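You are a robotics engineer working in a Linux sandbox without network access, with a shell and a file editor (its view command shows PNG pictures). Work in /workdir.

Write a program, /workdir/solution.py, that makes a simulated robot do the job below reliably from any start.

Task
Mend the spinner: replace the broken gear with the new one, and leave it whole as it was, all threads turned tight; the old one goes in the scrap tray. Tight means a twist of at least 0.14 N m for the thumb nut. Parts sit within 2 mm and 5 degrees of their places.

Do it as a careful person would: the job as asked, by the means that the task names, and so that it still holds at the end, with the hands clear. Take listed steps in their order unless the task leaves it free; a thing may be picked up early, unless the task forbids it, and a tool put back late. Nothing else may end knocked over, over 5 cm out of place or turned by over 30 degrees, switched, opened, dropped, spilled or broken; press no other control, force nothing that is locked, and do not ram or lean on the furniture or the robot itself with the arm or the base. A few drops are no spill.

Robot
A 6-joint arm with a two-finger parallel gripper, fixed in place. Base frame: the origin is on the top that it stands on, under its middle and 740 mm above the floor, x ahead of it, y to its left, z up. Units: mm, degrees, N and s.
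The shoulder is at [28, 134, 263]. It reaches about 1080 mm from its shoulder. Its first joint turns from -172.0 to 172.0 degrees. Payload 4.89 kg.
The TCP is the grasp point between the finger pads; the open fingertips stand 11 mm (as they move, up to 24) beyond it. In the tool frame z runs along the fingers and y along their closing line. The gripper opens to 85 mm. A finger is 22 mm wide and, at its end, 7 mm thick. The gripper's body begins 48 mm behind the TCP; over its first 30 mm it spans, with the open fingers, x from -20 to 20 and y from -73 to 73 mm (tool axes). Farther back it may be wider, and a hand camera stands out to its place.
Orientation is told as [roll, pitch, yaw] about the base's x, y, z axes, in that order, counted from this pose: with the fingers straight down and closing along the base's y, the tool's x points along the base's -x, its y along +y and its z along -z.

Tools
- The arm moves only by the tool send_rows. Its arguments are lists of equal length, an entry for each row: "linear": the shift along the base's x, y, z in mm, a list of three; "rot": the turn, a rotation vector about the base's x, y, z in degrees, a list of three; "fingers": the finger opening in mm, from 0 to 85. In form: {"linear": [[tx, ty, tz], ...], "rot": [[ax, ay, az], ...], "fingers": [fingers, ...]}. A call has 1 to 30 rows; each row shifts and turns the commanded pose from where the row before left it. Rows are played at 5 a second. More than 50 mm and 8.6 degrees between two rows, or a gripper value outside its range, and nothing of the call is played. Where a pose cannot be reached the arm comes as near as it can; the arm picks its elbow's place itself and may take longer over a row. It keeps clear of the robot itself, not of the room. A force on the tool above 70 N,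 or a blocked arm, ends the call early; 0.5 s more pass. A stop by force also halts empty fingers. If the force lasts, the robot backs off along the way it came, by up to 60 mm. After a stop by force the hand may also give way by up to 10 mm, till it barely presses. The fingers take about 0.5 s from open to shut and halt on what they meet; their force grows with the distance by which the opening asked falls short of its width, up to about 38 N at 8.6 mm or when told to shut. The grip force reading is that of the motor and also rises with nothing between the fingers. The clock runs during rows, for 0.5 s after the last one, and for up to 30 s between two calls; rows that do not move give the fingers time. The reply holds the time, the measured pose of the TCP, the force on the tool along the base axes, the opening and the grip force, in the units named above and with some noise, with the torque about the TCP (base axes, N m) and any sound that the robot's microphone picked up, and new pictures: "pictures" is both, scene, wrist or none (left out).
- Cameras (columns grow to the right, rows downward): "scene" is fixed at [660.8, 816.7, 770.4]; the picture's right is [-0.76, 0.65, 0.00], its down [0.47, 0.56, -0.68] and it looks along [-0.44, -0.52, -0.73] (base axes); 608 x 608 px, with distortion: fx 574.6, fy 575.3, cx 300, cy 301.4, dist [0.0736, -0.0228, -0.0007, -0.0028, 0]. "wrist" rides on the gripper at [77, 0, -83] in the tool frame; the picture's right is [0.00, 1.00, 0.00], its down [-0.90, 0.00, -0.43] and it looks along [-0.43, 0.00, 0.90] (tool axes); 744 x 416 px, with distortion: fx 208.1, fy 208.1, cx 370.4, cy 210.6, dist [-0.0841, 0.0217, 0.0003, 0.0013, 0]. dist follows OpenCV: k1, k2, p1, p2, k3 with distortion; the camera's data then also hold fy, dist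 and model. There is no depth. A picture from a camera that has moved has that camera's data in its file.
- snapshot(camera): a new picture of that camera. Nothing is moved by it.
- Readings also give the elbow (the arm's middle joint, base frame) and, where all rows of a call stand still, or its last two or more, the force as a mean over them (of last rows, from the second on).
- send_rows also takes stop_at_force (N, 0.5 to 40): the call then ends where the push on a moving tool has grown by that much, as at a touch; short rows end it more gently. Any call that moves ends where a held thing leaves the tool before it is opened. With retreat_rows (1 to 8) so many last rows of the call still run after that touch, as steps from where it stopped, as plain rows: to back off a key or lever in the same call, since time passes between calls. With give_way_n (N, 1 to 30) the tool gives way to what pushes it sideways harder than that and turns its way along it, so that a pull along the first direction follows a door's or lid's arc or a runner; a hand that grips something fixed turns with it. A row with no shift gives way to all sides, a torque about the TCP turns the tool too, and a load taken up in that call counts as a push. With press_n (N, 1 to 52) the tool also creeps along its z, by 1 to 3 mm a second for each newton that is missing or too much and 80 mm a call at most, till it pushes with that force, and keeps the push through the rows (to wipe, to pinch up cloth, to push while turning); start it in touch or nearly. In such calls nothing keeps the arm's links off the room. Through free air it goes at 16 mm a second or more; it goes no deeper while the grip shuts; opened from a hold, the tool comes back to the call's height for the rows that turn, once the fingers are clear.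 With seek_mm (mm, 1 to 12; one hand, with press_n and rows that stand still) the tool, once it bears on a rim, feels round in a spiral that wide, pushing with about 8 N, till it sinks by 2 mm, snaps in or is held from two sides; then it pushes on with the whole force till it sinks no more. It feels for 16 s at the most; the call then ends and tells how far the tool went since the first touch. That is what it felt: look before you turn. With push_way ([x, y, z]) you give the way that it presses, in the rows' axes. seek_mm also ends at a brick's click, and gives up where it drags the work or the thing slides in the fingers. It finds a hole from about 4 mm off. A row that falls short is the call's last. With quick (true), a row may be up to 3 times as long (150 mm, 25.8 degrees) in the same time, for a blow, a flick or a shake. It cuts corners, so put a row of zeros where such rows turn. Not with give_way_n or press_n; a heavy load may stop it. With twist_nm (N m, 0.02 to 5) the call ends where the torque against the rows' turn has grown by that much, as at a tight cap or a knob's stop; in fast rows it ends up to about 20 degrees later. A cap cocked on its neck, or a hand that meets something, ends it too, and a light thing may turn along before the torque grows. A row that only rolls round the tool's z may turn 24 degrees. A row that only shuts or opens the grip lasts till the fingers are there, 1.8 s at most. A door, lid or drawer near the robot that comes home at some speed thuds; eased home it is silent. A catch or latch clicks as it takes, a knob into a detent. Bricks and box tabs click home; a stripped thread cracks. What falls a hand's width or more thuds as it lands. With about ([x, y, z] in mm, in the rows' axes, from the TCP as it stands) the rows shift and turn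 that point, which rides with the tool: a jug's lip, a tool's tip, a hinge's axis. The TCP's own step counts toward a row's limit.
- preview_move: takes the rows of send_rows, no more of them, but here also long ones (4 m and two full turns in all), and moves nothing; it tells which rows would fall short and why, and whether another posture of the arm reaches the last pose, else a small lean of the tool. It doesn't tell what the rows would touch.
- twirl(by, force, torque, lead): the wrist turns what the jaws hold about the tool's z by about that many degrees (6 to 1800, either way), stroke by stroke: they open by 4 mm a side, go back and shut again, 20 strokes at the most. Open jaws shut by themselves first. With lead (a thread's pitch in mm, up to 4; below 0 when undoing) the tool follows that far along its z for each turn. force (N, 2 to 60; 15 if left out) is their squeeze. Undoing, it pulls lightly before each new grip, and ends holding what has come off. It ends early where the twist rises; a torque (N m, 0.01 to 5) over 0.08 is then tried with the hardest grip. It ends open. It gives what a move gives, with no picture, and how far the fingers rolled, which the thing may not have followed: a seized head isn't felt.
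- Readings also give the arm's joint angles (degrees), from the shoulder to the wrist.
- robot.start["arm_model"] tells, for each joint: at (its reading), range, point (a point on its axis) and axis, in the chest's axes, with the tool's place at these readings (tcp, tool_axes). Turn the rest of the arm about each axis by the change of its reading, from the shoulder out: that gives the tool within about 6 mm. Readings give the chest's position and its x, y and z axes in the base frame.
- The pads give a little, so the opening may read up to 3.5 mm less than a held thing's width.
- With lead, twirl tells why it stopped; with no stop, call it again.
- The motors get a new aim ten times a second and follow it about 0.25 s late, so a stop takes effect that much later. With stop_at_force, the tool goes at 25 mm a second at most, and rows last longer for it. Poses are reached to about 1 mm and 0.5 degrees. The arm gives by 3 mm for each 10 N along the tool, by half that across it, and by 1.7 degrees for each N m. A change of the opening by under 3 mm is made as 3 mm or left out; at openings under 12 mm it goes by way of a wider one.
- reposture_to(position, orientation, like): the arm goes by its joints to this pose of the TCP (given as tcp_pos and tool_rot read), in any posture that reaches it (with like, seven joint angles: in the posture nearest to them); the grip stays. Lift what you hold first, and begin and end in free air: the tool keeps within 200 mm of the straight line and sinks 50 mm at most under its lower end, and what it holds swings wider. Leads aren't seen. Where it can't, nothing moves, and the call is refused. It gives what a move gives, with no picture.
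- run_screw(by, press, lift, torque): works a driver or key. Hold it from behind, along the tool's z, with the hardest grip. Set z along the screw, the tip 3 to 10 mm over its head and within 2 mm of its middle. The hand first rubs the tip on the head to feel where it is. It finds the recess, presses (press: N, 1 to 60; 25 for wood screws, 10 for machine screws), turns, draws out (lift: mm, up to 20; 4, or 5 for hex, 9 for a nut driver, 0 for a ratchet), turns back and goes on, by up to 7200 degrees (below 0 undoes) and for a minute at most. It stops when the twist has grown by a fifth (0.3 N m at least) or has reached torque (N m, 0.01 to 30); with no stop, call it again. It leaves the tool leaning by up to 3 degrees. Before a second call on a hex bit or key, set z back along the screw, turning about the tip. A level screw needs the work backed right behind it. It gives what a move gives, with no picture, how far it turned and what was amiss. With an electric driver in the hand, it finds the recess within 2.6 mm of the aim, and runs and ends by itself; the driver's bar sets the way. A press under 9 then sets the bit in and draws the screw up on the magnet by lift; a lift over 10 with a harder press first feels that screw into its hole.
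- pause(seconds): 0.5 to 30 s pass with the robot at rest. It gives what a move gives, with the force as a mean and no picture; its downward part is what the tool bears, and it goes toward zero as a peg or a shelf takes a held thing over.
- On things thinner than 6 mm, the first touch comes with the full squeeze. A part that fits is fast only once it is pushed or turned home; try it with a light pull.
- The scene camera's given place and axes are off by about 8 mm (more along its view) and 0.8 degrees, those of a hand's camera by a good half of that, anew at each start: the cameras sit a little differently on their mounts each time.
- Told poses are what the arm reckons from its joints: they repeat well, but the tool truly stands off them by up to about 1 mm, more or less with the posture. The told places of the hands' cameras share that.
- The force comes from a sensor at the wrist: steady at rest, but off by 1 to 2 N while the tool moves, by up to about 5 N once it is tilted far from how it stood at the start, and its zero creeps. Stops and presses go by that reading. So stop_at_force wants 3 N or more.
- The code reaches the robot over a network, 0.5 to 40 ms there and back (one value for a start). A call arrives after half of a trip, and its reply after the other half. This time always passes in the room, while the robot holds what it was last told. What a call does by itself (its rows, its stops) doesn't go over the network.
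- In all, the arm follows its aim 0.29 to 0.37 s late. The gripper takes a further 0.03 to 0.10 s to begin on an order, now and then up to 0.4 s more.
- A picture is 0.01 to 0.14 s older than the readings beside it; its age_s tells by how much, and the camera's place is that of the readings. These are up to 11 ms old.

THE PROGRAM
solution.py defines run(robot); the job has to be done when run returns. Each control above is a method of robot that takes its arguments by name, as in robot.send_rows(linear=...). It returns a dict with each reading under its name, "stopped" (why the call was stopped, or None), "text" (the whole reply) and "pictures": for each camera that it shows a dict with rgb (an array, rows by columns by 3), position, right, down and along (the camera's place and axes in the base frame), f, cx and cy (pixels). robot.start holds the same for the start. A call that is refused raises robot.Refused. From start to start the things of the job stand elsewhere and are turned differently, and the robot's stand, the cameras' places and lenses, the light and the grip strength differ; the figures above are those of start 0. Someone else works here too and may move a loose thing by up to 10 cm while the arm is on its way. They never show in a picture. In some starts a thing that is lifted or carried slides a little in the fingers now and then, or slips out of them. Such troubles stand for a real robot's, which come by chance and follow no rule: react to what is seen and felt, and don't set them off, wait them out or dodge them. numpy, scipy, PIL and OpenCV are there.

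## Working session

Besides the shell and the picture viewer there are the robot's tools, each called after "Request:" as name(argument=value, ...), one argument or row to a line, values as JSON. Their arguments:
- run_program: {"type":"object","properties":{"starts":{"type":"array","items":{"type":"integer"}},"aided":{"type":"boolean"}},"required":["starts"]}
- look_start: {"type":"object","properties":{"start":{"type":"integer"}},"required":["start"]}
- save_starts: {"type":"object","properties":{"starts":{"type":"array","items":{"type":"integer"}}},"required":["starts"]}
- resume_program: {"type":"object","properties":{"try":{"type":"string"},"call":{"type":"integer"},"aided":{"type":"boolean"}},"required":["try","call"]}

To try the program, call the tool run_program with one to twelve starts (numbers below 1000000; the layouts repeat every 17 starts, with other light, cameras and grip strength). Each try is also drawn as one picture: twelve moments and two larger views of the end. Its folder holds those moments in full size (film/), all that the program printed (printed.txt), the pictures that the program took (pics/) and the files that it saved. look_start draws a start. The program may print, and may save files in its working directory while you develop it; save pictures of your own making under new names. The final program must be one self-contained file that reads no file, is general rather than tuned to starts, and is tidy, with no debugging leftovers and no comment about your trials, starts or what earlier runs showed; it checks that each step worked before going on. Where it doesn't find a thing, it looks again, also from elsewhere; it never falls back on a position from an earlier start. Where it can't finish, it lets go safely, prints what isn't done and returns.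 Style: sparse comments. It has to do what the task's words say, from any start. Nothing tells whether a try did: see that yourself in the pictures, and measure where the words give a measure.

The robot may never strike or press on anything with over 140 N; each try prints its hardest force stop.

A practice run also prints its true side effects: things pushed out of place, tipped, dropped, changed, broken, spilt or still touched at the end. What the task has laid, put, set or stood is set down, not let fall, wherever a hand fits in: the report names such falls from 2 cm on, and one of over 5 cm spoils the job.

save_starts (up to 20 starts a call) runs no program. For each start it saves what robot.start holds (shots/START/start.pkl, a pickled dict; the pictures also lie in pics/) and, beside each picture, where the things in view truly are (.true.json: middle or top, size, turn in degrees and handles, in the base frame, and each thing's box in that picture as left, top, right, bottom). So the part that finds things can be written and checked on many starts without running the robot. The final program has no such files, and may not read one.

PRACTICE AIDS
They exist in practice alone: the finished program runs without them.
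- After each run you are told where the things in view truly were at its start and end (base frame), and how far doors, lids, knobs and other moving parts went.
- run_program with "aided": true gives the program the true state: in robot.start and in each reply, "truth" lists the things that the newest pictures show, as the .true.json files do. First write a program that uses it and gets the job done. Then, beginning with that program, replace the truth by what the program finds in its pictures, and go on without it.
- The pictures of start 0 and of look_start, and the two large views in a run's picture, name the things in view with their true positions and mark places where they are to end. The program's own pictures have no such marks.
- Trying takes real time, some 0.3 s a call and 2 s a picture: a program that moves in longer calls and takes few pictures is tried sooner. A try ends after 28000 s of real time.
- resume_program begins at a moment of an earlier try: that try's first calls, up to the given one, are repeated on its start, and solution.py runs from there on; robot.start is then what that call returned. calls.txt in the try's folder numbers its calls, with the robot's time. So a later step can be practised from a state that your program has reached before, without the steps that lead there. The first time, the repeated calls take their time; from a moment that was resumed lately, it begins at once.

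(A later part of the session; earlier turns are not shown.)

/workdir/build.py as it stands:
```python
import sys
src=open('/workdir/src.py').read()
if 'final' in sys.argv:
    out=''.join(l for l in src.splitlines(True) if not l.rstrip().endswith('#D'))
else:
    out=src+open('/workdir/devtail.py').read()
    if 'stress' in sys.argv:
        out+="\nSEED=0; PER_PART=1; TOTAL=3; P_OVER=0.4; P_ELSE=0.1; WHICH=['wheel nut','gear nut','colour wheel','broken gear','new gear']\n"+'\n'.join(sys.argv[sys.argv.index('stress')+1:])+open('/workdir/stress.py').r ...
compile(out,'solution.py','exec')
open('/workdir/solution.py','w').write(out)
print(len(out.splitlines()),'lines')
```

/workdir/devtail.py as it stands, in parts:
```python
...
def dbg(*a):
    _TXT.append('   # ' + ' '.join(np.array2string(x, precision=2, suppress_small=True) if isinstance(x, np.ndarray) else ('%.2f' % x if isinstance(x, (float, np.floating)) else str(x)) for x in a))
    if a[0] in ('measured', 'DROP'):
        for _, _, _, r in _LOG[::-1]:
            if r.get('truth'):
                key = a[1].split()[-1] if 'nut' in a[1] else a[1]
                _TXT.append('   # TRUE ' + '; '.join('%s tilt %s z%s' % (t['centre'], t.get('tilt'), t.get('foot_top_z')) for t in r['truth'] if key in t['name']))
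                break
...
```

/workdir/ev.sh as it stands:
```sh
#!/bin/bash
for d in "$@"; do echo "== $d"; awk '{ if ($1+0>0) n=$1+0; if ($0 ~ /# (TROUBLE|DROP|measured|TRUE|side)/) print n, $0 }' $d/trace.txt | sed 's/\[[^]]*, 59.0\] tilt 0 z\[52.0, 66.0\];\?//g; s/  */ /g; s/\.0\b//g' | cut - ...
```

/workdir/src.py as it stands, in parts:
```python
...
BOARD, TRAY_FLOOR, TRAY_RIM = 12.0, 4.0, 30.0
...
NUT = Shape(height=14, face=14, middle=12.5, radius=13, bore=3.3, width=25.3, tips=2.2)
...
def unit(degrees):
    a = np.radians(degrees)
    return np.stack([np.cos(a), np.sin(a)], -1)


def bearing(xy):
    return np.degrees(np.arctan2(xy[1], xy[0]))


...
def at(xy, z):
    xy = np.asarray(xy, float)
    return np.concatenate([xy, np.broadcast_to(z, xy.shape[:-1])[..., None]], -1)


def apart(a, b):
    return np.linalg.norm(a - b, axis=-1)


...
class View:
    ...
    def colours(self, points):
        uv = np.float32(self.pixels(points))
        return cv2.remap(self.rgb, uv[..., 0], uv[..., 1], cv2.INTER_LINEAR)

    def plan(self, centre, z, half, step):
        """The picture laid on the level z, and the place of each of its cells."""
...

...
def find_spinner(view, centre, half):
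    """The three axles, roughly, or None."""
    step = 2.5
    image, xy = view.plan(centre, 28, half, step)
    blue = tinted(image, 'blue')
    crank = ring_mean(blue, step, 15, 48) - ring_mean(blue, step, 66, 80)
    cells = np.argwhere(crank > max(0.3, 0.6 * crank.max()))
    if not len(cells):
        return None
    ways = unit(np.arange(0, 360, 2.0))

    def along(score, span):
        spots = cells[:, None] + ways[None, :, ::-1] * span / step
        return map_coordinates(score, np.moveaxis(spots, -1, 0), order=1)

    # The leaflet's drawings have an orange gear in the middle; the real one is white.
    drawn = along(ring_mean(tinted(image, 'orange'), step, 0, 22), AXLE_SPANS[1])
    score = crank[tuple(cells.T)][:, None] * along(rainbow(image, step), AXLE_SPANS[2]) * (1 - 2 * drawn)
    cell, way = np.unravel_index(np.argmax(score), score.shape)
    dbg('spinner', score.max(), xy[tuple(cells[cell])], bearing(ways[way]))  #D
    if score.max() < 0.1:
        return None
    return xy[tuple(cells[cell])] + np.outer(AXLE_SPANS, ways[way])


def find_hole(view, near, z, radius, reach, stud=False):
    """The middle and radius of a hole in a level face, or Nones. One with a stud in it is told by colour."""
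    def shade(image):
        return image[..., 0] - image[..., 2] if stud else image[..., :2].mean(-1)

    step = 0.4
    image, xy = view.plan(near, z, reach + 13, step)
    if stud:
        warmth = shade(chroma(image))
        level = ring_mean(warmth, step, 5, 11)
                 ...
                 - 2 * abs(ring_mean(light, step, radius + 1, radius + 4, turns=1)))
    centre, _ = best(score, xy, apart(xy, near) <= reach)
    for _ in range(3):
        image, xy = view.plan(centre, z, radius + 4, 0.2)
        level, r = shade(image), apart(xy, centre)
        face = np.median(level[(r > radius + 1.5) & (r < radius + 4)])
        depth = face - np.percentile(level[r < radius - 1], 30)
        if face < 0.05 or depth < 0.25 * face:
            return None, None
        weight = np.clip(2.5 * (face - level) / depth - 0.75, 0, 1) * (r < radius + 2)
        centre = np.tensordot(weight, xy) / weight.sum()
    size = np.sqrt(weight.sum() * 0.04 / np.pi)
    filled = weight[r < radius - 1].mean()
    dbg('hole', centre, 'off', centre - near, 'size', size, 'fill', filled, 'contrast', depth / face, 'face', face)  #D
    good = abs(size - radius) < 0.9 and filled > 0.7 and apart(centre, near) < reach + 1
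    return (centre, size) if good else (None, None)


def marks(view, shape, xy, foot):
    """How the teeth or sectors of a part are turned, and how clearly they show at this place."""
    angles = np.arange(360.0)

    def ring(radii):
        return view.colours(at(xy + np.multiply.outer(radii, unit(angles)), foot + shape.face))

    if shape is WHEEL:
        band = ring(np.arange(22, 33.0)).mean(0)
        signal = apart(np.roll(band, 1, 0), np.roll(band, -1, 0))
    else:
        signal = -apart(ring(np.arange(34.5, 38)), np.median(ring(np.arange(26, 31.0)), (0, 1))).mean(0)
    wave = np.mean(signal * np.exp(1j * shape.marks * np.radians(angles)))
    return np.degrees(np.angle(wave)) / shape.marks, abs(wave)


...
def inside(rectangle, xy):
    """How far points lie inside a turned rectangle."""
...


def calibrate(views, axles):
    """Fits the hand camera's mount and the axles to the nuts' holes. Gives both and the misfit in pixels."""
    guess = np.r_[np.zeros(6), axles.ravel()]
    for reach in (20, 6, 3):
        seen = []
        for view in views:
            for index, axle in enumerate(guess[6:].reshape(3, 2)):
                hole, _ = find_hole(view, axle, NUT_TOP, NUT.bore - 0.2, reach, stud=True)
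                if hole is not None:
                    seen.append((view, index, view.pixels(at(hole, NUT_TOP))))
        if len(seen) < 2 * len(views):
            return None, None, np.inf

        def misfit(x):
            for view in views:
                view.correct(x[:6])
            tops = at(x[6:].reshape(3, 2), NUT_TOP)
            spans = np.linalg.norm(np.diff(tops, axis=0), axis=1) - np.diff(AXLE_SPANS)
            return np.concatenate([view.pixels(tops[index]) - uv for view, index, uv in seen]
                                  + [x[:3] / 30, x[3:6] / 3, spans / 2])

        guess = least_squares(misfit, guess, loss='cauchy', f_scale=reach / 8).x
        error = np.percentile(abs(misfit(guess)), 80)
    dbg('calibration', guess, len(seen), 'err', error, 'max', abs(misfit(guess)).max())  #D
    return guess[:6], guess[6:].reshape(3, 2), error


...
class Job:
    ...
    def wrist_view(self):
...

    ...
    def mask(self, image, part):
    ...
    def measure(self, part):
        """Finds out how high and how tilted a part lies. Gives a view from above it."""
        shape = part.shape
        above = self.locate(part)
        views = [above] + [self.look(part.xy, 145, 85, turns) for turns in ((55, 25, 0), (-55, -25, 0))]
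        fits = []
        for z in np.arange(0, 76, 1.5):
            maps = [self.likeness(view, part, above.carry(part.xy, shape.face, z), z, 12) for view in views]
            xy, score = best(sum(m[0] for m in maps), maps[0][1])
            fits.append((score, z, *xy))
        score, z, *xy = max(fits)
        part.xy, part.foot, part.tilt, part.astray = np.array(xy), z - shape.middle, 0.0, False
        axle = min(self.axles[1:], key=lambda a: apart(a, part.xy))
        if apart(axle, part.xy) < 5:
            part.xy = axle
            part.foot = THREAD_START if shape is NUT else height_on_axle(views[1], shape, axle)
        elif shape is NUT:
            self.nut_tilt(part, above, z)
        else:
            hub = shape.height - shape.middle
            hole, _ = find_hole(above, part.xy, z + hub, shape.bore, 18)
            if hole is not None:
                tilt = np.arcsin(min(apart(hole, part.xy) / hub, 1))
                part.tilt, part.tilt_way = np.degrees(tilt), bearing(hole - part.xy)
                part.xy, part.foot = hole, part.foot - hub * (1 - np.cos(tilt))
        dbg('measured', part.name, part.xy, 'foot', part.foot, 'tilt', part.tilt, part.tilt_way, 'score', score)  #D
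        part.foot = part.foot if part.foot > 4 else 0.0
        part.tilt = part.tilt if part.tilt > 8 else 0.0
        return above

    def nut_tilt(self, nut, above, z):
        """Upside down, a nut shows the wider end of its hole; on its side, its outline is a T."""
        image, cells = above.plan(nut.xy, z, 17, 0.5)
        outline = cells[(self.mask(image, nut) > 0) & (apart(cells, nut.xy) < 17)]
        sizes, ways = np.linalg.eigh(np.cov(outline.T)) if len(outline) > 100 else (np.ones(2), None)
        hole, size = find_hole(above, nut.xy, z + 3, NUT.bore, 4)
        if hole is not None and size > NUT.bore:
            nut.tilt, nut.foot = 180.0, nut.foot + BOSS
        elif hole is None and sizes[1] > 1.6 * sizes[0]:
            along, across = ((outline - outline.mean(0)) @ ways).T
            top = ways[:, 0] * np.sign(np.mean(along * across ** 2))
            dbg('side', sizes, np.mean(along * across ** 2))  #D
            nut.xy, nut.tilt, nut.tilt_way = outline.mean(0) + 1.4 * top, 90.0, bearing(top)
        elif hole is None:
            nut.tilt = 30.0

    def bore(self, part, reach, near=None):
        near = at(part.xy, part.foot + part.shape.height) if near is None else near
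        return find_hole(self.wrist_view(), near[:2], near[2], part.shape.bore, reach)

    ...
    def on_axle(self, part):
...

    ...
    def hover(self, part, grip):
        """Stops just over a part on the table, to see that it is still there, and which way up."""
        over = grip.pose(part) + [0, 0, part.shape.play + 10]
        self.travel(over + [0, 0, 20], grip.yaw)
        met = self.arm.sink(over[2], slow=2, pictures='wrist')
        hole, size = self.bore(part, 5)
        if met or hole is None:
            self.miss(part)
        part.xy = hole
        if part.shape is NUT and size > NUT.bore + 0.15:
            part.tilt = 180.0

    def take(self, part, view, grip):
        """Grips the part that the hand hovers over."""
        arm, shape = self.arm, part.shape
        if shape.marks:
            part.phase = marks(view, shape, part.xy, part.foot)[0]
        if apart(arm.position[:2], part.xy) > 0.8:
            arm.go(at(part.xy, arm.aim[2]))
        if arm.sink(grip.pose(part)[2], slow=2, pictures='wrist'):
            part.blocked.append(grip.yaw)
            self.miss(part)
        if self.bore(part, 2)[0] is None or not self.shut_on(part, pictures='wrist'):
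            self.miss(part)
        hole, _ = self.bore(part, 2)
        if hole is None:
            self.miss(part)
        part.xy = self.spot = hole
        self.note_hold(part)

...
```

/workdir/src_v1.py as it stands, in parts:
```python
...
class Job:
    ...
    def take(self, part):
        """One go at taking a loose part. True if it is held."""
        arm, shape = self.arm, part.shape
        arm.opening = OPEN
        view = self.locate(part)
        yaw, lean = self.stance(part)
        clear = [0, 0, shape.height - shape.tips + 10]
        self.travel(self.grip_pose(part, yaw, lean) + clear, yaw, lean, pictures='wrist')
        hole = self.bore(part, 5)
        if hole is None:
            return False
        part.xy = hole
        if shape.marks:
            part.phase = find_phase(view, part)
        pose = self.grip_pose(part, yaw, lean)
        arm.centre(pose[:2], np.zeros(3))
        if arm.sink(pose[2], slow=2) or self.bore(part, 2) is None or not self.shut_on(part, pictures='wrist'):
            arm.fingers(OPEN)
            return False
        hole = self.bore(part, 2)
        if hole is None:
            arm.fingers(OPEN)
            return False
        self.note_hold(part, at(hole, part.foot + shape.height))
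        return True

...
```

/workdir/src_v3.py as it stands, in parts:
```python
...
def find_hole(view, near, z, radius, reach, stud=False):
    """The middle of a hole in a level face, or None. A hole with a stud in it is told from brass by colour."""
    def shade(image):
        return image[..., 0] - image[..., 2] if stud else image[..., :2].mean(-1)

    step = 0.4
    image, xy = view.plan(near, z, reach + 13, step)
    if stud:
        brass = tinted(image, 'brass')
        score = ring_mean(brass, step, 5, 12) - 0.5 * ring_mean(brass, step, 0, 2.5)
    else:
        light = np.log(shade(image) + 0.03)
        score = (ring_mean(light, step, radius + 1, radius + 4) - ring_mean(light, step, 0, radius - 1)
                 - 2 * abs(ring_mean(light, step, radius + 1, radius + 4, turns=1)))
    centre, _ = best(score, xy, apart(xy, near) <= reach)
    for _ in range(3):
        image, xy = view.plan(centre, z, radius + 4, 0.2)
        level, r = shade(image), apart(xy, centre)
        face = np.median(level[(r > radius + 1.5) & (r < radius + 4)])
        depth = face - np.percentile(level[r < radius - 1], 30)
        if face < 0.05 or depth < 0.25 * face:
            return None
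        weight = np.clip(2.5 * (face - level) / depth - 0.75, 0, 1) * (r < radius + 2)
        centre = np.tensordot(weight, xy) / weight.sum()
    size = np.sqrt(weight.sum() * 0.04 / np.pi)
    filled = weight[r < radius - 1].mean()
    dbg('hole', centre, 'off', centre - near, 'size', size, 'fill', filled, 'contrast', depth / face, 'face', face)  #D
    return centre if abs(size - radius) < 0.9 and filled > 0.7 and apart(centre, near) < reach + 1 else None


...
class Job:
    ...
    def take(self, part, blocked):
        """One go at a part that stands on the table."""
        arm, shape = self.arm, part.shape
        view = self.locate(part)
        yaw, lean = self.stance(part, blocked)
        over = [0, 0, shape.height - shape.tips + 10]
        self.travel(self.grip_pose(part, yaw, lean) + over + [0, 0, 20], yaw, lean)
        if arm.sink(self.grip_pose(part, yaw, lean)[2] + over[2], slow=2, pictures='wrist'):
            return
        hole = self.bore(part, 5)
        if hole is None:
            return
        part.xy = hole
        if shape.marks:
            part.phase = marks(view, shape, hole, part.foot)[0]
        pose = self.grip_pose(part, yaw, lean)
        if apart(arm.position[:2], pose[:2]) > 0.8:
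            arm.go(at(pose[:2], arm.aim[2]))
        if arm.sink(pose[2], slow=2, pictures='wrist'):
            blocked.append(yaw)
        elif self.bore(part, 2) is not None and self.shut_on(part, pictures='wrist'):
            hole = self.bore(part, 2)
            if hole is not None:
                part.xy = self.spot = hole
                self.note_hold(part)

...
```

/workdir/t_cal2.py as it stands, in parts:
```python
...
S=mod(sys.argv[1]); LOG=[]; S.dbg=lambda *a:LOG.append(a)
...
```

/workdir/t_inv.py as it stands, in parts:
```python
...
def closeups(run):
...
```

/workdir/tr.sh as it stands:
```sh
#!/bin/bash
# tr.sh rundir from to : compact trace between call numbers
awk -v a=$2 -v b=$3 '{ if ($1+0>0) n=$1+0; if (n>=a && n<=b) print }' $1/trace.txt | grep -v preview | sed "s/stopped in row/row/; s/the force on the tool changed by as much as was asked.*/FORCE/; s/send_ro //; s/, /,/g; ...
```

View /workdir/pics/fp.png

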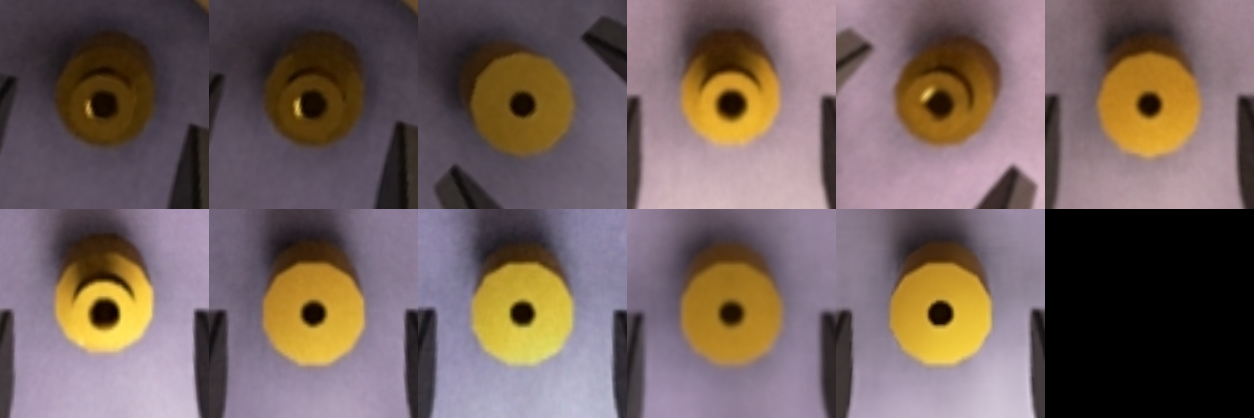

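```bash
cd /workdir && python3 - <<'E'
s=open('src.py').read()
s=s.replace('''def marks(view, shape, xy, foot):''','''def upside_down(view, hole):
    """In a slanting view, the far edge of a nut's head shows nearer to the hole if the boss is on top."""
    radii = np.arange(7, 17, 0.2)
    fan = unit(bearing(hole - view.place[:2]) + np.arange(-25, 26, 5))
    profile = view.colours(at(hole + np.multiply.outer(radii, fan), NUT.height)).mean(1)
    edge = radii[3 + np.argmax(apart(profile[6:], profile[:-6]))]
    dbg('far edge', edge)  #D
    return edge < NUT.radius - 1.3


def marks(view, shape, xy, foot):''')
s=s.replace("""        hole, size = self.bore(part, 5)
""","""        hole = self.bore(part, 5)
""").replace("if part.shape is NUT and size > NUT.bore + 0.15:","if part.shape is NUT and upside_down(self.wrist_view(), hole):")
s=s.replace("The middle and radius of a hole in a level face, or Nones.","The middle of a hole in a level face, or None.")
s=s.replace("            return None, None\n        weight","            return None\n        weight")
s=s.replace("return (centre, size) if good else (None, None)","return centre if good else None")
s=s.replace("hole, _ = ","hole = ").replace("self.bore(part, 2)[0] is None","self.bore(part, 2) is None")
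old=s[s.index("    def nut_tilt(self, nut, above, z):"):s.index("    def bore(self, part")]
new='''    def nut_tilt(self, nut, above, z):
        """A nut that shows no hole from above is tilted; on its side, its outline is a T."""
        if find_hole(above, nut.xy, z + 3, NUT.bore, 4) is not None:
            return
        image, cells = above.plan(nut.xy, z, 17, 0.5)
        outline = cells[(self.mask(image, nut) > 0) & (apart(cells, nut.xy) < 17)]
        sizes, ways = np.linalg.eigh(np.cov(outline.T))
        nut.tilt = 30.0
        if sizes[1] > 1.6 * sizes[0]:
            along, across = ((outline - outline.mean(0)) @ ways).T
            top = ways[:, 0] * np.sign(np.mean(along * across ** 2))
            dbg('side', sizes, np.mean(along * across ** 2))  #D
            nut.xy, nut.tilt, nut.tilt_way = outline.mean(0) + 1.4 * top, 90.0, bearing(top)

'''
s=s.replace(old,new)
s=s.replace("""        part.foot = part.foot if part.foot > 4 else 0.0
""","""        floor = BOARD if inside(self.board, part.xy) > 0 else 0.0
        part.foot = part.foot if part.foot > floor + 4 or self.on_axle(part) else floor
""")
open('src.py','w').write(s)
E
python3 build.py; sed -i 's/h,size=S.find_hole(v,np.array(r\[.tcp_pos.\]\[:2\]),14,3.3,5)/h=S.find_hole(v,np.array(r["tcp_pos"][:2]),14,3.3,5); size=0/' t_inv.py; grep -n "find_hole" t_col.py t_cal2.py; cat > t_inv2.py <<'E'
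from t_inv import *
def one(run):
    out=[]
    try: c=closeups(run)
    except Exception as e: print(run,e); return []
    for run,n,tilt,v,h,size,J in c:
        L=[]; S.dbg=lambda *a:L.append(a)
        if h is None: out.append((tilt,-1,run,n)); continue
        S.upside_down(v,h); out.append((tilt,round(L[-1][1],1),run,n))
    return out
from multiprocessing import Pool
R=sum(Pool(6).map(one,sorted(r[5:] for r in glob.glob('runs/01[2379]_*')+glob.glob('runs/025_*'))),[])
up=sorted(r[1:] for r in R if r[0]<90); dn=sorted(r[1:] for r in R if r[0]>90)
print(len(up),up[:3],up[-2:]); print(len(dn),dn[:2],dn[-3:])
E
python3 t_inv2.py; ./tr.sh runs/025_start1054 259 275 170
```

```text
1233 lines
019_start2 list index out of range
130 [(np.float64(12.4), '013_start17', 228), (np.float64(12.4), '025_start1054', 351), (np.float64(12.6), '012_start12', 198)] [(np.float64(13.0), '025_start1071', 213), (np.float64(13.0), '025_start1071', 285)]
17 [(np.float64(9.6), '013_start14', 236), (np.float64(9.6), '013_start14', 298)] [(np.float64(10.6), '025_start1004', 367), (np.float64(10.6), '025_start1004', 421), (np.float64(10.6), '025_start1004', 475)]
259 n23 d[-13.9,0.1,0] r[0,0,-109.9] f40.0 {PIC} -> t530.3 p[247.6,472.5,144.7] r[-0.2,0.1,34.9] F[0.28,0.68,-0.18] T-0.01 w40.3
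 # hole [255.63 479.03] off [0.71 1.17] size 3.19 fill 1.00 contrast 0.89 face 0.49
 # measured gear nut [254.92 477.86] foot -6.50 tilt 0.00 0.00 score 3.04
 # TRUE [130.0,475.0,59.0] tilt 0 z[52.0,66.0]; [255.0,478.0,7.0] tilt 180 z[0,14.0]; [18.0,688.0,7.0] tilt 0 z[0,14.0]
 # stance Grip(yaw=np.float64(89.98018608882826),lean=0,shift=0) room 5.00
261 n13 d[7.0,5.3,-14.9] r[0.1,0,55.0] f40.0 -> t534.3 p[254.7,477.4,129.7] r[-0.1,0.2,89.8] F[-0.57,0.6,07] T0.01 w40.3
262 n5 d[0.1,0.1,-61.5] f40.0 -> t536.0 p[254.9,477.8,68.4] r[-0.1,0.2,89.8] F[0.13,0.68,-0.22] T0.01 w40.3
263 n8 d[0,0,-20.0] f40.0 {'saf': 5.0,PIC} -> t538.3 p[254.5,477.4,48.3] r[-0.1,0.2,89.8] F[-0.35,0.77,0.1] T0.01 w40.3
 # hole [255.18 477.84] off [ 0.26 -0.02] size 3.61 fill 1.00 contrast 0.90 face 0.76
265 n9 d[0,0,81.6] f40.0 -> t540.9 p[254.6,477.2,129.9] r[-0.1,0.2,89.8] F[-0.41,0.8,-0.11] T-0.01 w40.3
266 n6 d[15.3,87.3,30.0] f40.0 {PIC} -> t542.7 p[269.9,564.7,160.4] r[0.3,-0.1,89.8] F[-0.06,0.58,-0.19] T-0.01 w40.3
 # spot [280.14 526.3 ] -20.59 84.00
269 n6 d[-14.9,-87.0,-30.1] f40.0 -> t544.7 p[255.2,477.8,129.8] r[0.3,-0.1,89.8] F[-0.26,0.66,-0.25] T0.0 w40.3
270 n28 d[0,0,-103.3] f40.0 {'saf': 4} -> t552.2 p[254.8,477.7,27.3] r[0.3,-0.1,89.8] F[-0.21,0.5,-0.37] T0.01 w40.3
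271 n3 d[0,0,0] f10.0 -> t553.7 p[254.7,477.7,27.2] r[0.3,-0.1,90.3] F[-0.28,0.5,-0.3] T0.0 w10.6
 # TROUBLE the gear nut could not be gripped 
272 n3 d[0,0,0] f40.0 -> t555.1 p[254.7,477.7,27.2] r[0.3,-0.1,90.3] F[-0.27,0.44,-0.32] T0.01 w40.3
273 n10 d[0,0,103.4] f40.0 -> t557.8 p[255.6,477.2,130.3] r[-0.2,0.1,90.3] F[-0.68,0.78,-0.23] T-0.02 w40.3
275 n4 d[-0.1,56.8,-0.1] f40.0 {PIC} -> t559.4 p[254.4,534.1,130.3] r[-0.2,0.1,90.3] F[-0.46,1.06,-0.22] T0.0 w40.3
 # search gear nut [243.09 417.75] 1.00
```

```bash
cd /workdir && sed -i 's/return edge < NUT.radius - 1.3/return edge < NUT.radius - 1.5/' src.py && python3 build.py stress "TOTAL=3" "P_OVER=0.45" "P_ELSE=0.15" "SEED=5"
```

```text
1267 lines
```

Request:
run_program(
  starts=[1004,1054,1001,1002,1005,1006,1007,1008,1009,1012,1013,1014],
  aided=true,
)

```text
start 1004: the program ran to its end; ended at 895 s after 437 calls; force stops 0; side effects: none; picture: runs/026_start1004/film.png
truly, at the start (base frame, mm): crank gear middle [428.0, 386.0, 33.0], turned 45.0 degrees; new gear middle [452.0, 214.0, 19.0], turned -66.0 degrees; colour wheel middle [518.0, 476.0, 33.0], turned 45.0 degrees; thumb nut middle [428.0, 386.0, 59.0], turned 45.0 degrees; thumb nut middle [479.0, 437.0, 59.0], turned 45.0 degrees; thumb nut middle [518.0, 476.0, 59.0], turned 45.0 degrees; broken gear middle [479.0, 437.0, 33.0], turned 45.0 degrees; scrap tray top [240.0, 269.0, 4.0], turned 49.0 degrees; scrap tray middle [240.0, 269.0, 15.0], turned 49.0 degrees
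truly, at the end (base frame, mm): crank gear middle [428.0, 386.0, 33.0], turned 50.0 degrees; new gear middle [479.0, 437.0, 33.0], turned -59.0 degrees; colour wheel middle [518.0, 476.0, 33.0], turned 46.0 degrees; thumb nut middle [428.0, 386.0, 59.0], turned 45.0 degrees; thumb nut middle [479.0, 437.0, 59.0], turned -21.0 degrees; thumb nut middle [518.0, 476.0, 59.0], turned -25.0 degrees; broken gear middle [240.0, 269.0, 23.0], turned -92.0 degrees; scrap tray top [240.0, 269.0, 4.0], turned 49.0 degrees; scrap tray middle [240.0, 269.0, 15.0], turned 49.0 degrees; leaflet middle [132.0, 445.0, 133.0], turned 42.0 degrees
The spinner is mended.

start 1054: the program ran to its end; ended at 943 s after 549 calls; force stops 1, the hardest at 70 N; side effects: none; picture: runs/026_start1054/film.png
truly, at the start (base frame, mm): crank gear middle [130.0, 475.0, 33.0], turned 90.0 degrees; new gear middle [277.0, 539.0, 19.0], turned -7.0 degrees; colour wheel middle [130.0, 603.0, 33.0], turned 90.0 degrees; thumb nut middle [130.0, 475.0, 59.0], turned 90.0 degrees; thumb nut middle [130.0, 548.0, 59.0], turned 90.0 degrees; thumb nut middle [130.0, 603.0, 59.0], turned 90.0 degrees; broken gear middle [130.0, 548.0, 33.0], turned 90.0 degrees; scrap tray top [299.0, 256.0, 4.0], turned -174.0 degrees; scrap tray middle [299.0, 256.0, 15.0], turned -174.0 degrees
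truly, at the end (base frame, mm): crank gear middle [130.0, 475.0, 33.0], turned 91.0 degrees; new gear middle [130.0, 548.0, 33.0], turned -1.0 degrees; colour wheel middle [130.0, 603.0, 33.0], turned 90.0 degrees; thumb nut middle [130.0, 475.0, 59.0], turned 90.0 degrees; thumb nut middle [200.0, 609.0, 25.0], turned -97.0 degrees; thumb nut middle [18.0, 689.0, 7.0], turned 15.0 degrees; broken gear middle [299.0, 256.0, 23.0], turned 90.0 degrees; scrap tray top [299.0, 256.0, 4.0], turned -174.0 degrees; scrap tray middle [299.0, 256.0, 15.0], turned -174.0 degrees
Not done: tighten the gear nut (the gear nut was not found), nor the steps after it.

start 1001: the program ran to its end; ended at 1071 s after 506 calls; force stops 0; side effects: none; picture: runs/026_start1001/film.png
truly, at the start (base frame, mm): crank gear middle [30.0, 575.0, 33.0], turned 90.0 degrees; new gear middle [194.0, 330.0, 19.0], turned 118.0 degrees; colour wheel middle [30.0, 703.0, 33.0], turned 90.0 degrees; thumb nut middle [30.0, 575.0, 59.0], turned 90.0 degrees; thumb nut middle [30.0, 648.0, 59.0], turned 90.0 degrees; thumb nut middle [30.0, 703.0, 59.0], turned 90.0 degrees; broken gear middle [30.0, 648.0, 33.0], turned 90.0 degrees; scrap tray top [31.0, 402.0, 4.0], turned -70.0 degrees
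truly, at the end (base frame, mm): crank gear middle [30.0, 575.0, 33.0], turned 90.0 degrees; new gear middle [30.0, 648.0, 33.0], turned 120.0 degrees; colour wheel middle [30.0, 703.0, 33.0], turned 90.0 degrees; thumb nut middle [30.0, 575.0, 59.0], turned 90.0 degrees; thumb nut middle [30.0, 648.0, 59.0], turned 16.0 degrees; thumb nut middle [30.0, 703.0, 59.0], turned 15.0 degrees; broken gear middle [31.0, 403.0, 23.0], turned 75.0 degrees; scrap tray top [31.0, 402.0, 4.0], turned -70.0 degrees; leaflet middle [-252.0, 505.0, 133.0], turned 82.0 degrees; scrap tray middle [31.0, 402.0, 15.0], turned -70.0 degrees
The spinner is mended.

start 1002: the program ran to its end; ended at 1002 s after 490 calls; force stops 0; side effects: none; picture: runs/026_start1002/film.png
truly, at the start (base frame, mm): crank gear middle [130.0, 575.0, 33.0], turned 90.0 degrees; new gear middle [241.0, 387.0, 19.0], turned -79.0 degrees; colour wheel middle [130.0, 703.0, 33.0], turned 90.0 degrees; thumb nut middle [130.0, 575.0, 59.0], turned 90.0 degrees; thumb nut middle [130.0, 648.0, 59.0], turned 90.0 degrees; thumb nut middle [130.0, 703.0, 59.0], turned 90.0 degrees; broken gear middle [130.0, 648.0, 33.0], turned 90.0 degrees; scrap tray top [80.0, 360.0, 4.0], turned 94.0 degrees; leaflet middle [-129.0, 592.0, 133.0], turned 99.0 degrees; scrap tray middle [80.0, 360.0, 15.0], turned 94.0 degrees
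truly, at the end (base frame, mm): crank gear middle [130.0, 575.0, 33.0], turned 90.0 degrees; new gear middle [130.0, 648.0, 33.0], turned -58.0 degrees; colour wheel middle [130.0, 703.0, 33.0], turned 89.0 degrees; thumb nut middle [130.0, 575.0, 59.0], turned 90.0 degrees; thumb nut middle [130.0, 648.0, 59.0], turned -135.0 degrees; thumb nut middle [130.0, 703.0, 59.0], turned 16.0 degrees; broken gear middle [79.0, 359.0, 23.0], turned 90.0 degrees; scrap tray top [80.0, 360.0, 4.0], turned 94.0 degrees; leaflet middle [-129.0, 592.0, 133.0], turned 99.0 degrees; scrap tray middle [80.0, 360.0, 15.0], turned 94.0 degrees
The spinner is mended.

start 1005: the program ran to its end; ended at 756 s after 357 calls; force stops 0; side effects: none; picture: runs/026_start1005/film.png
truly, at the start (base frame, mm): crank gear middle [130.0, 575.0, 33.0], turned 90.0 degrees; new gear middle [255.0, 363.0, 19.0], turned -115.0 degrees; colour wheel middle [130.0, 703.0, 33.0], turned 90.0 degrees; thumb nut middle [130.0, 575.0, 59.0], turned 90.0 degrees; thumb nut middle [130.0, 648.0, 59.0], turned 90.0 degrees; thumb nut middle [130.0, 703.0, 59.0], turned 90.0 degrees; broken gear middle [130.0, 648.0, 33.0], turned 90.0 degrees; scrap tray top [80.0, 360.0, 4.0], turned 94.0 degrees; leaflet middle [-177.0, 503.0, 133.0], turned 80.0 degrees
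truly, at the end (base frame, mm): crank gear middle [130.0, 575.0, 33.0], turned 90.0 degrees; new gear middle [130.0, 648.0, 33.0], turned -120.0 degrees; colour wheel middle [130.0, 703.0, 33.0], turned 90.0 degrees; thumb nut middle [130.0, 575.0, 59.0], turned 90.0 degrees; thumb nut middle [130.0, 648.0, 59.0], turned 17.0 degrees; thumb nut middle [130.0, 703.0, 59.0], turned 18.0 degrees; broken gear middle [80.0, 360.0, 23.0], turned 89.0 degrees; scrap tray top [80.0, 360.0, 4.0], turned 94.0 degrees; leaflet middle [-177.0, 503.0, 133.0], turned 80.0 degrees; scrap tray middle [80.0, 360.0, 15.0], turned 94.0 degrees
The spinner is mended.

start 1006: the program ran to its end; ended at 802 s after 393 calls; force stops 0; side effects: none; picture: runs/026_start1006/film.png
truly, at the start (base frame, mm): crank gear middle [180.0, 575.0, 33.0], turned 90.0 degrees; new gear middle [267.0, 421.0, 19.0], turned -50.0 degrees; colour wheel middle [180.0, 703.0, 33.0], turned 90.0 degrees; thumb nut middle [180.0, 575.0, 59.0], turned 90.0 degrees; thumb nut middle [180.0, 648.0, 59.0], turned 90.0 degrees; thumb nut middle [180.0, 703.0, 59.0], turned 90.0 degrees; broken gear middle [180.0, 648.0, 33.0], turned 90.0 degrees; scrap tray top [130.0, 360.0, 4.0], turned 94.0 degrees; leaflet middle [-84.0, 413.0, 133.0], turned 84.0 degrees; scrap tray middle [130.0, 360.0, 15.0], turned 94.0 degrees
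truly, at the end (base frame, mm): crank gear middle [180.0, 576.0, 33.0], turned 90.0 degrees; new gear middle [180.0, 648.0, 33.0], turned -90.0 degrees; colour wheel middle [180.0, 703.0, 33.0], turned 90.0 degrees; thumb nut middle [180.0, 575.0, 59.0], turned 90.0 degrees; thumb nut middle [180.0, 648.0, 59.0], turned 12.0 degrees; thumb nut middle [180.0, 703.0, 59.0], turned 37.0 degrees; broken gear middle [130.0, 360.0, 23.0], turned 89.0 degrees; scrap tray top [130.0, 360.0, 4.0], turned 94.0 degrees; scrap tray middle [130.0, 360.0, 15.0], turned 94.0 degrees; leaflet middle [-84.0, 413.0, 133.0], turned 84.0 degrees
The spinner is mended.

start 1007: the program ran to its end; ended at 825 s after 413 calls; force stops 0; side effects: none; picture: runs/026_start1007/film.png
truly, at the start (base frame, mm): crank gear middle [80.0, 575.0, 33.0], turned 90.0 degrees; new gear middle [214.0, 440.0, 19.0], turned -89.0 degrees; colour wheel middle [80.0, 703.0, 33.0], turned 90.0 degrees; thumb nut middle [80.0, 575.0, 59.0], turned 90.0 degrees; thumb nut middle [80.0, 648.0, 59.0], turned 90.0 degrees; thumb nut middle [80.0, 703.0, 59.0], turned 90.0 degrees; broken gear middle [80.0, 648.0, 33.0], turned 90.0 degrees; scrap tray top [30.0, 360.0, 4.0], turned 94.0 degrees; leaflet middle [-223.0, 554.0, 133.0], turned 97.0 degrees; scrap tray middle [30.0, 360.0, 15.0], turned 94.0 degrees
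truly, at the end (base frame, mm): crank gear middle [80.0, 575.0, 33.0], turned 90.0 degrees; new gear middle [80.0, 648.0, 33.0], turned -29.0 degrees; colour wheel middle [80.0, 703.0, 33.0], turned 90.0 degrees; thumb nut middle [80.0, 575.0, 59.0], turned 90.0 degrees; thumb nut middle [80.0, 648.0, 59.0], turned 90.0 degrees; thumb nut middle [80.0, 703.0, 59.0], turned 14.0 degrees; broken gear middle [31.0, 360.0, 23.0], turned 90.0 degrees; scrap tray top [30.0, 360.0, 4.0], turned 94.0 degrees; leaflet middle [-223.0, 554.0, 133.0], turned 97.0 degrees; scrap tray middle [30.0, 360.0, 15.0], turned 94.0 degrees
The spinner is mended.

start 1008: the program ran to its end; ended at 1094 s after 857 calls; force stops 0; side effects: none; picture: runs/026_start1008/film.png
truly, at the start (base frame, mm): crank gear middle [80.0, 575.0, 33.0], turned 90.0 degrees; new gear middle [222.0, 450.0, 19.0], turned 145.0 degrees; colour wheel middle [80.0, 703.0, 33.0], turned 90.0 degrees; thumb nut middle [80.0, 575.0, 59.0], turned 90.0 degrees; thumb nut middle [80.0, 648.0, 59.0], turned 90.0 degrees; thumb nut middle [80.0, 703.0, 59.0], turned 90.0 degrees; broken gear middle [80.0, 648.0, 33.0], turned 90.0 degrees; scrap tray top [30.0, 360.0, 4.0], turned 94.0 degrees; scrap tray middle [30.0, 360.0, 15.0], turned 94.0 degrees; leaflet middle [-214.0, 515.0, 133.0], turned 86.0 degrees
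truly, at the end (base frame, mm): crank gear middle [80.0, 575.0, 33.0], turned 91.0 degrees; new gear middle [222.0, 450.0, 19.0], turned 145.0 degrees; colour wheel middle [242.0, 700.0, 22.0], turned 62.0 degrees; thumb nut middle [80.0, 575.0, 59.0], turned 90.0 degrees; thumb nut middle [-32.0, 648.0, 7.0], turned 15.0 degrees; broken gear middle [80.0, 648.0, 33.0], turned 82.0 degrees; scrap tray top [30.0, 360.0, 4.0], turned 94.0 degrees; leaflet middle [-214.0, 515.0, 133.0], turned 86.0 degrees; scrap tray middle [30.0, 360.0, 15.0], turned 94.0 degrees
Not done: take off the colour wheel (the colour wheel was not found), nor the steps after it.

start 1009: the program ran to its end; ended at 891 s after 425 calls; force stops 0; side effects: none; picture: runs/026_start1009/film.png
truly, at the start (base frame, mm): crank gear middle [130.0, 575.0, 33.0], turned 90.0 degrees; new gear middle [227.0, 435.0, 19.0], turned -116.0 degrees; colour wheel middle [130.0, 703.0, 33.0], turned 90.0 degrees; thumb nut middle [130.0, 575.0, 59.0], turned 90.0 degrees; thumb nut middle [130.0, 648.0, 59.0], turned 90.0 degrees; thumb nut middle [130.0, 703.0, 59.0], turned 90.0 degrees; broken gear middle [130.0, 648.0, 33.0], turned 90.0 degrees; scrap tray top [80.0, 360.0, 4.0], turned 94.0 degrees; leaflet middle [-167.0, 416.0, 133.0], turned 82.0 degrees; scrap tray middle [80.0, 360.0, 15.0], turned 94.0 degrees
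truly, at the end (base frame, mm): crank gear middle [130.0, 575.0, 33.0], turned 91.0 degrees; new gear middle [130.0, 648.0, 33.0], turned -119.0 degrees; colour wheel middle [130.0, 703.0, 33.0], turned 90.0 degrees; thumb nut middle [130.0, 575.0, 59.0], turned 90.0 degrees; thumb nut middle [130.0, 648.0, 59.0], turned -38.0 degrees; thumb nut middle [130.0, 703.0, 59.0], turned 16.0 degrees; broken gear middle [78.0, 361.0, 23.0], turned 78.0 degrees; scrap tray top [80.0, 360.0, 4.0], turned 94.0 degrees; scrap tray middle [80.0, 360.0, 15.0], turned 94.0 degrees; leaflet middle [-167.0, 416.0, 133.0], turned 82.0 degrees
The spinner is mended.

start 1012: the program ran to its end; ended at 737 s after 378 calls; force stops 0; side effects: none; picture: runs/026_start1012/film.png
truly, at the start (base frame, mm): crank gear middle [315.0, -428.0, 33.0], turned -45.0 degrees; new gear middle [64.0, -337.0, 19.0], turned 104.0 degrees; colour wheel middle [405.0, -518.0, 33.0], turned -45.0 degrees; thumb nut middle [315.0, -428.0, 59.0], turned -45.0 degrees; thumb nut middle [366.0, -479.0, 59.0], turned -45.0 degrees; thumb nut middle [405.0, -518.0, 59.0], turned -45.0 degrees; broken gear middle [366.0, -479.0, 33.0], turned -45.0 degrees; scrap tray top [198.0, -240.0, 4.0], turned -41.0 degrees; leaflet middle [446.0, -179.0, 133.0], turned -34.0 degrees
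truly, at the end (base frame, mm): crank gear middle [315.0, -428.0, 33.0], turned -45.0 degrees; new gear middle [367.0, -479.0, 33.0], turned 105.0 degrees; colour wheel middle [405.0, -518.0, 33.0], turned -45.0 degrees; thumb nut middle [315.0, -428.0, 59.0], turned -45.0 degrees; thumb nut middle [366.0, -479.0, 59.0], turned -97.0 degrees; thumb nut middle [405.0, -518.0, 59.0], turned -102.0 degrees; broken gear middle [198.0, -240.0, 23.0], turned -45.0 degrees; scrap tray top [198.0, -240.0, 4.0], turned -41.0 degrees; leaflet middle [446.0, -179.0, 133.0], turned -34.0 degrees; scrap tray middle [198.0, -240.0, 15.0], turned -41.0 degrees
The spinner is mended.

start 1013: the program ran to its end; ended at 782 s after 476 calls; force stops 1, the hardest at 71 N; side effects: none; picture: runs/026_start1013/film.png
truly, at the start (base frame, mm): crank gear middle [492.0, -322.0, 33.0], turned -45.0 degrees; new gear middle [276.0, -248.0, 19.0], turned -60.0 degrees; colour wheel middle [582.0, -412.0, 33.0], turned -45.0 degrees; thumb nut middle [492.0, -322.0, 59.0], turned -45.0 degrees; thumb nut middle [543.0, -373.0, 59.0], turned -45.0 degrees; thumb nut middle [582.0, -412.0, 59.0], turned -45.0 degrees; broken gear middle [543.0, -373.0, 33.0], turned -45.0 degrees; scrap tray top [375.0, -134.0, 4.0], turned -41.0 degrees; scrap tray middle [375.0, -134.0, 15.0], turned -41.0 degrees; leaflet middle [591.0, -40.0, 133.0], turned -57.0 degrees
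truly, at the end (base frame, mm): crank gear middle [492.0, -322.0, 33.0], turned -44.0 degrees; new gear middle [276.0, -248.0, 19.0], turned -60.0 degrees; colour wheel middle [406.0, -415.0, 19.0], turned -45.0 degrees; thumb nut middle [492.0, -322.0, 59.0], turned -45.0 degrees; thumb nut middle [628.0, -308.0, 7.0], turned -120.0 degrees; thumb nut middle [547.0, -226.0, 7.0], turned -120.0 degrees; broken gear middle [564.0, -585.0, 34.0], turned -45.0 degrees; scrap tray top [375.0, -134.0, 4.0], turned -41.0 degrees; leaflet middle [666.0, -3.0, 133.0], turned -55.0 degrees; scrap tray middle [375.0, -134.0, 15.0], turned -41.0 degrees
Not done: put the broken gear in the tray (a move was stopped: stopped in row 4: the force on the tool passed its limit at 71 N (the readings are from after the stop); the commanded pose is now the measured one), nor the steps after it.

start 1014: the program ran to its end; ended at 811 s after 386 calls; force stops 0; side effects: none; picture: runs/026_start1014/film.png
truly, at the start (base frame, mm): crank gear middle [80.0, 575.0, 33.0], turned 90.0 degrees; new gear middle [219.0, 389.0, 19.0], turned 86.0 degrees; colour wheel middle [80.0, 703.0, 33.0], turned 90.0 degrees; thumb nut middle [80.0, 575.0, 59.0], turned 90.0 degrees; thumb nut middle [80.0, 648.0, 59.0], turned 90.0 degrees; thumb nut middle [80.0, 703.0, 59.0], turned 90.0 degrees; broken gear middle [80.0, 648.0, 33.0], turned 90.0 degrees; scrap tray top [30.0, 360.0, 4.0], turned 94.0 degrees; scrap tray middle [30.0, 360.0, 15.0], turned 94.0 degrees; leaflet middle [-219.0, 439.0, 133.0], turned 105.0 degrees
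truly, at the end (base frame, mm): crank gear middle [80.0, 575.0, 33.0], turned 90.0 degrees; new gear middle [80.0, 648.0, 33.0], turned 90.0 degrees; colour wheel middle [80.0, 703.0, 33.0], turned 90.0 degrees; thumb nut middle [80.0, 575.0, 59.0], turned 90.0 degrees; thumb nut middle [80.0, 648.0, 59.0], turned 13.0 degrees; thumb nut middle [80.0, 703.0, 59.0], turned 23.0 degrees; broken gear middle [29.0, 359.0, 23.0], turned 105.0 degrees; scrap tray top [30.0, 360.0, 4.0], turned 94.0 degrees; scrap tray middle [30.0, 360.0, 15.0], turned 94.0 degrees; leaflet middle [-219.0, 439.0, 133.0], turned 105.0 degrees
The spinner is mended.
```

```bash
cd /workdir; ./ev.sh runs/026_start1054 runs/026_start1008 runs/026_start1013 | uniq -f1 | head -90; grep -h "passed its limit" runs/026_*/trace.txt | grep -v TROUBLE | cut -c1-220
```

```text
== runs/026_start1054
217 # TROUBLE a part slipped out 
227 # measured gear nut [101.61 341.39] foot -6.50 tilt 0.00 0.00 score 3.07
227 # TRUE [101, 341, 7] tilt 180 z[0, 14]; [18, 689, 7] tilt 0 z[0, 14]
251 # measured gear nut [270.57 509.71] foot -6.50 tilt 0.00 0.00 score 3.01
251 # TRUE [271, 509, 7] tilt 180 z[0, 14]; [18, 689, 7] tilt 0 z[0, 14]
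271 # side [12.05 33.54] 23.04
271 # measured gear nut [270.6 484.18] foot -2.00 tilt 90.00 -88.41 score 1.77
271 # TRUE [270, 485, 13] tilt 90 z[-4, 31]; [18, 689, 7] tilt 0 z[0, 14]
287 # measured gear nut [271.68 459.31] foot -3.50 tilt 0.00 -88.41 score 3.08
287 # TRUE [271, 458, 7] tilt 0 z[0, 14]; [18, 689, 7] tilt 0 z[0, 14]
297 # DROP gear nut [176.85 518.46 104.35] foot 78.20 
297 # TRUE [200, 609, 25] tilt 90 z[7, 43]; [18, 689, 7] tilt 0 z[0, 14]
297 # TROUBLE dropped 
309 # TROUBLE a move was stopped: stopped in row 5: the force on the tool passed its limit at 70 N (the readings are from after the stop); t
335 # TROUBLE the gear nut was not found 
== runs/026_start1008
138 # DROP colour wheel [ 95.07 687.95 128.74] foot 79.87 
138 # TRUE [242, 700, 22] tilt 149 z[-16, 59]
138 # TROUBLE dropped 
205 # TROUBLE the colour wheel was not found 
379 # measured colour wheel [143.67 591.09] foot -10.00 tilt 0.00 0.00 score 1.26
379 # TRUE [242, 700, 22] tilt 149 z[-16, 59]
386 # TROUBLE the colour wheel could not be gripped 
453 # TROUBLE the colour wheel was not found 
== runs/026_start1013
139 # DROP colour wheel [ 581.76 -410.15 92.16] foot 42.76 
139 # TRUE [582, -412, 33] tilt 0 z[14, 52]
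139 # TROUBLE dropped 
147 # measured colour wheel [ 581.74 -410.18] foot 14.50 tilt 0.00 0.00 score 2.88
147 # TRUE [582, -412, 33] tilt 0 z[14, 52]
173 # DROP broken gear [ 534.48 -360. 128.41] foot 83.89 
173 # TRUE [500, -354, 60] tilt 89 z[16, 103]
173 # TROUBLE dropped 
187 # measured broken gear [ 523.23 -344.04] foot 34.61 tilt 46.81 53.69 score 1.17
187 # TRUE [500, -354, 60] tilt 89 z[16, 103]
193 # TROUBLE the broken gear could not be gripped 
205 # measured broken gear [ 522.47 -361.58] foot 41.87 tilt 23.83 -13.87 score 1.20
205 # TRUE [500, -354, 60] tilt 89 z[16, 103]
211 # TROUBLE the broken gear could not be gripped 
225 # measured broken gear [ 512.74 -360.19] foot 44.00 tilt 0.00 -13.87 score 1.19
225 # TRUE [500, -354, 60] tilt 89 z[16, 103]
254 # TROUBLE the broken gear could not be set down 
367 # TROUBLE a part slipped out 
419 # TROUBLE the broken gear was not found 
449 # measured broken gear [458.21 85.34] foot -13.00 tilt 0.00 -13.87 score 1.12
449 # TRUE [564, -585, 34] tilt 90 z[-21, 89]
453 # TROUBLE the broken gear could not be gripped 
471 # measured broken gear [504.45 111.65] foot -1.00 tilt 0.00 -13.87 score 1.02
471 # TRUE [564, -585, 34] tilt 90 z[-21, 89]
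474 # TROUBLE a move was stopped: stopped in row 4: the force on the tool passed its limit at 71 N (the readings are from after the stop); t
474 send_ro n4 d[-0.1, -0.1, -37.6] r[-0.1, -0.1, -0.0] f40.0  -> t778.2 p[501.8, 108.1, 112.6] r[3.9, -1.2, -44.7] F[-29.31, -15.33, 57.49] T0.04 w40.0 STOP stopped in row 4: the force on the tool passed its limit at 71
309 send_ro n6 d[-89.9, 46.1, -0.3] r[-0.0, -0.0, -0.1] f40.0 {'pictures': 'wrist'} -> t630.2 p[-193.3, 389.8, 132.9] r[0.1, 0.1, 90.6] F[3.8, -1.1, 1.8] T0.04 w39.6 STOP stopped in row 5: the force on the tool passed it
```

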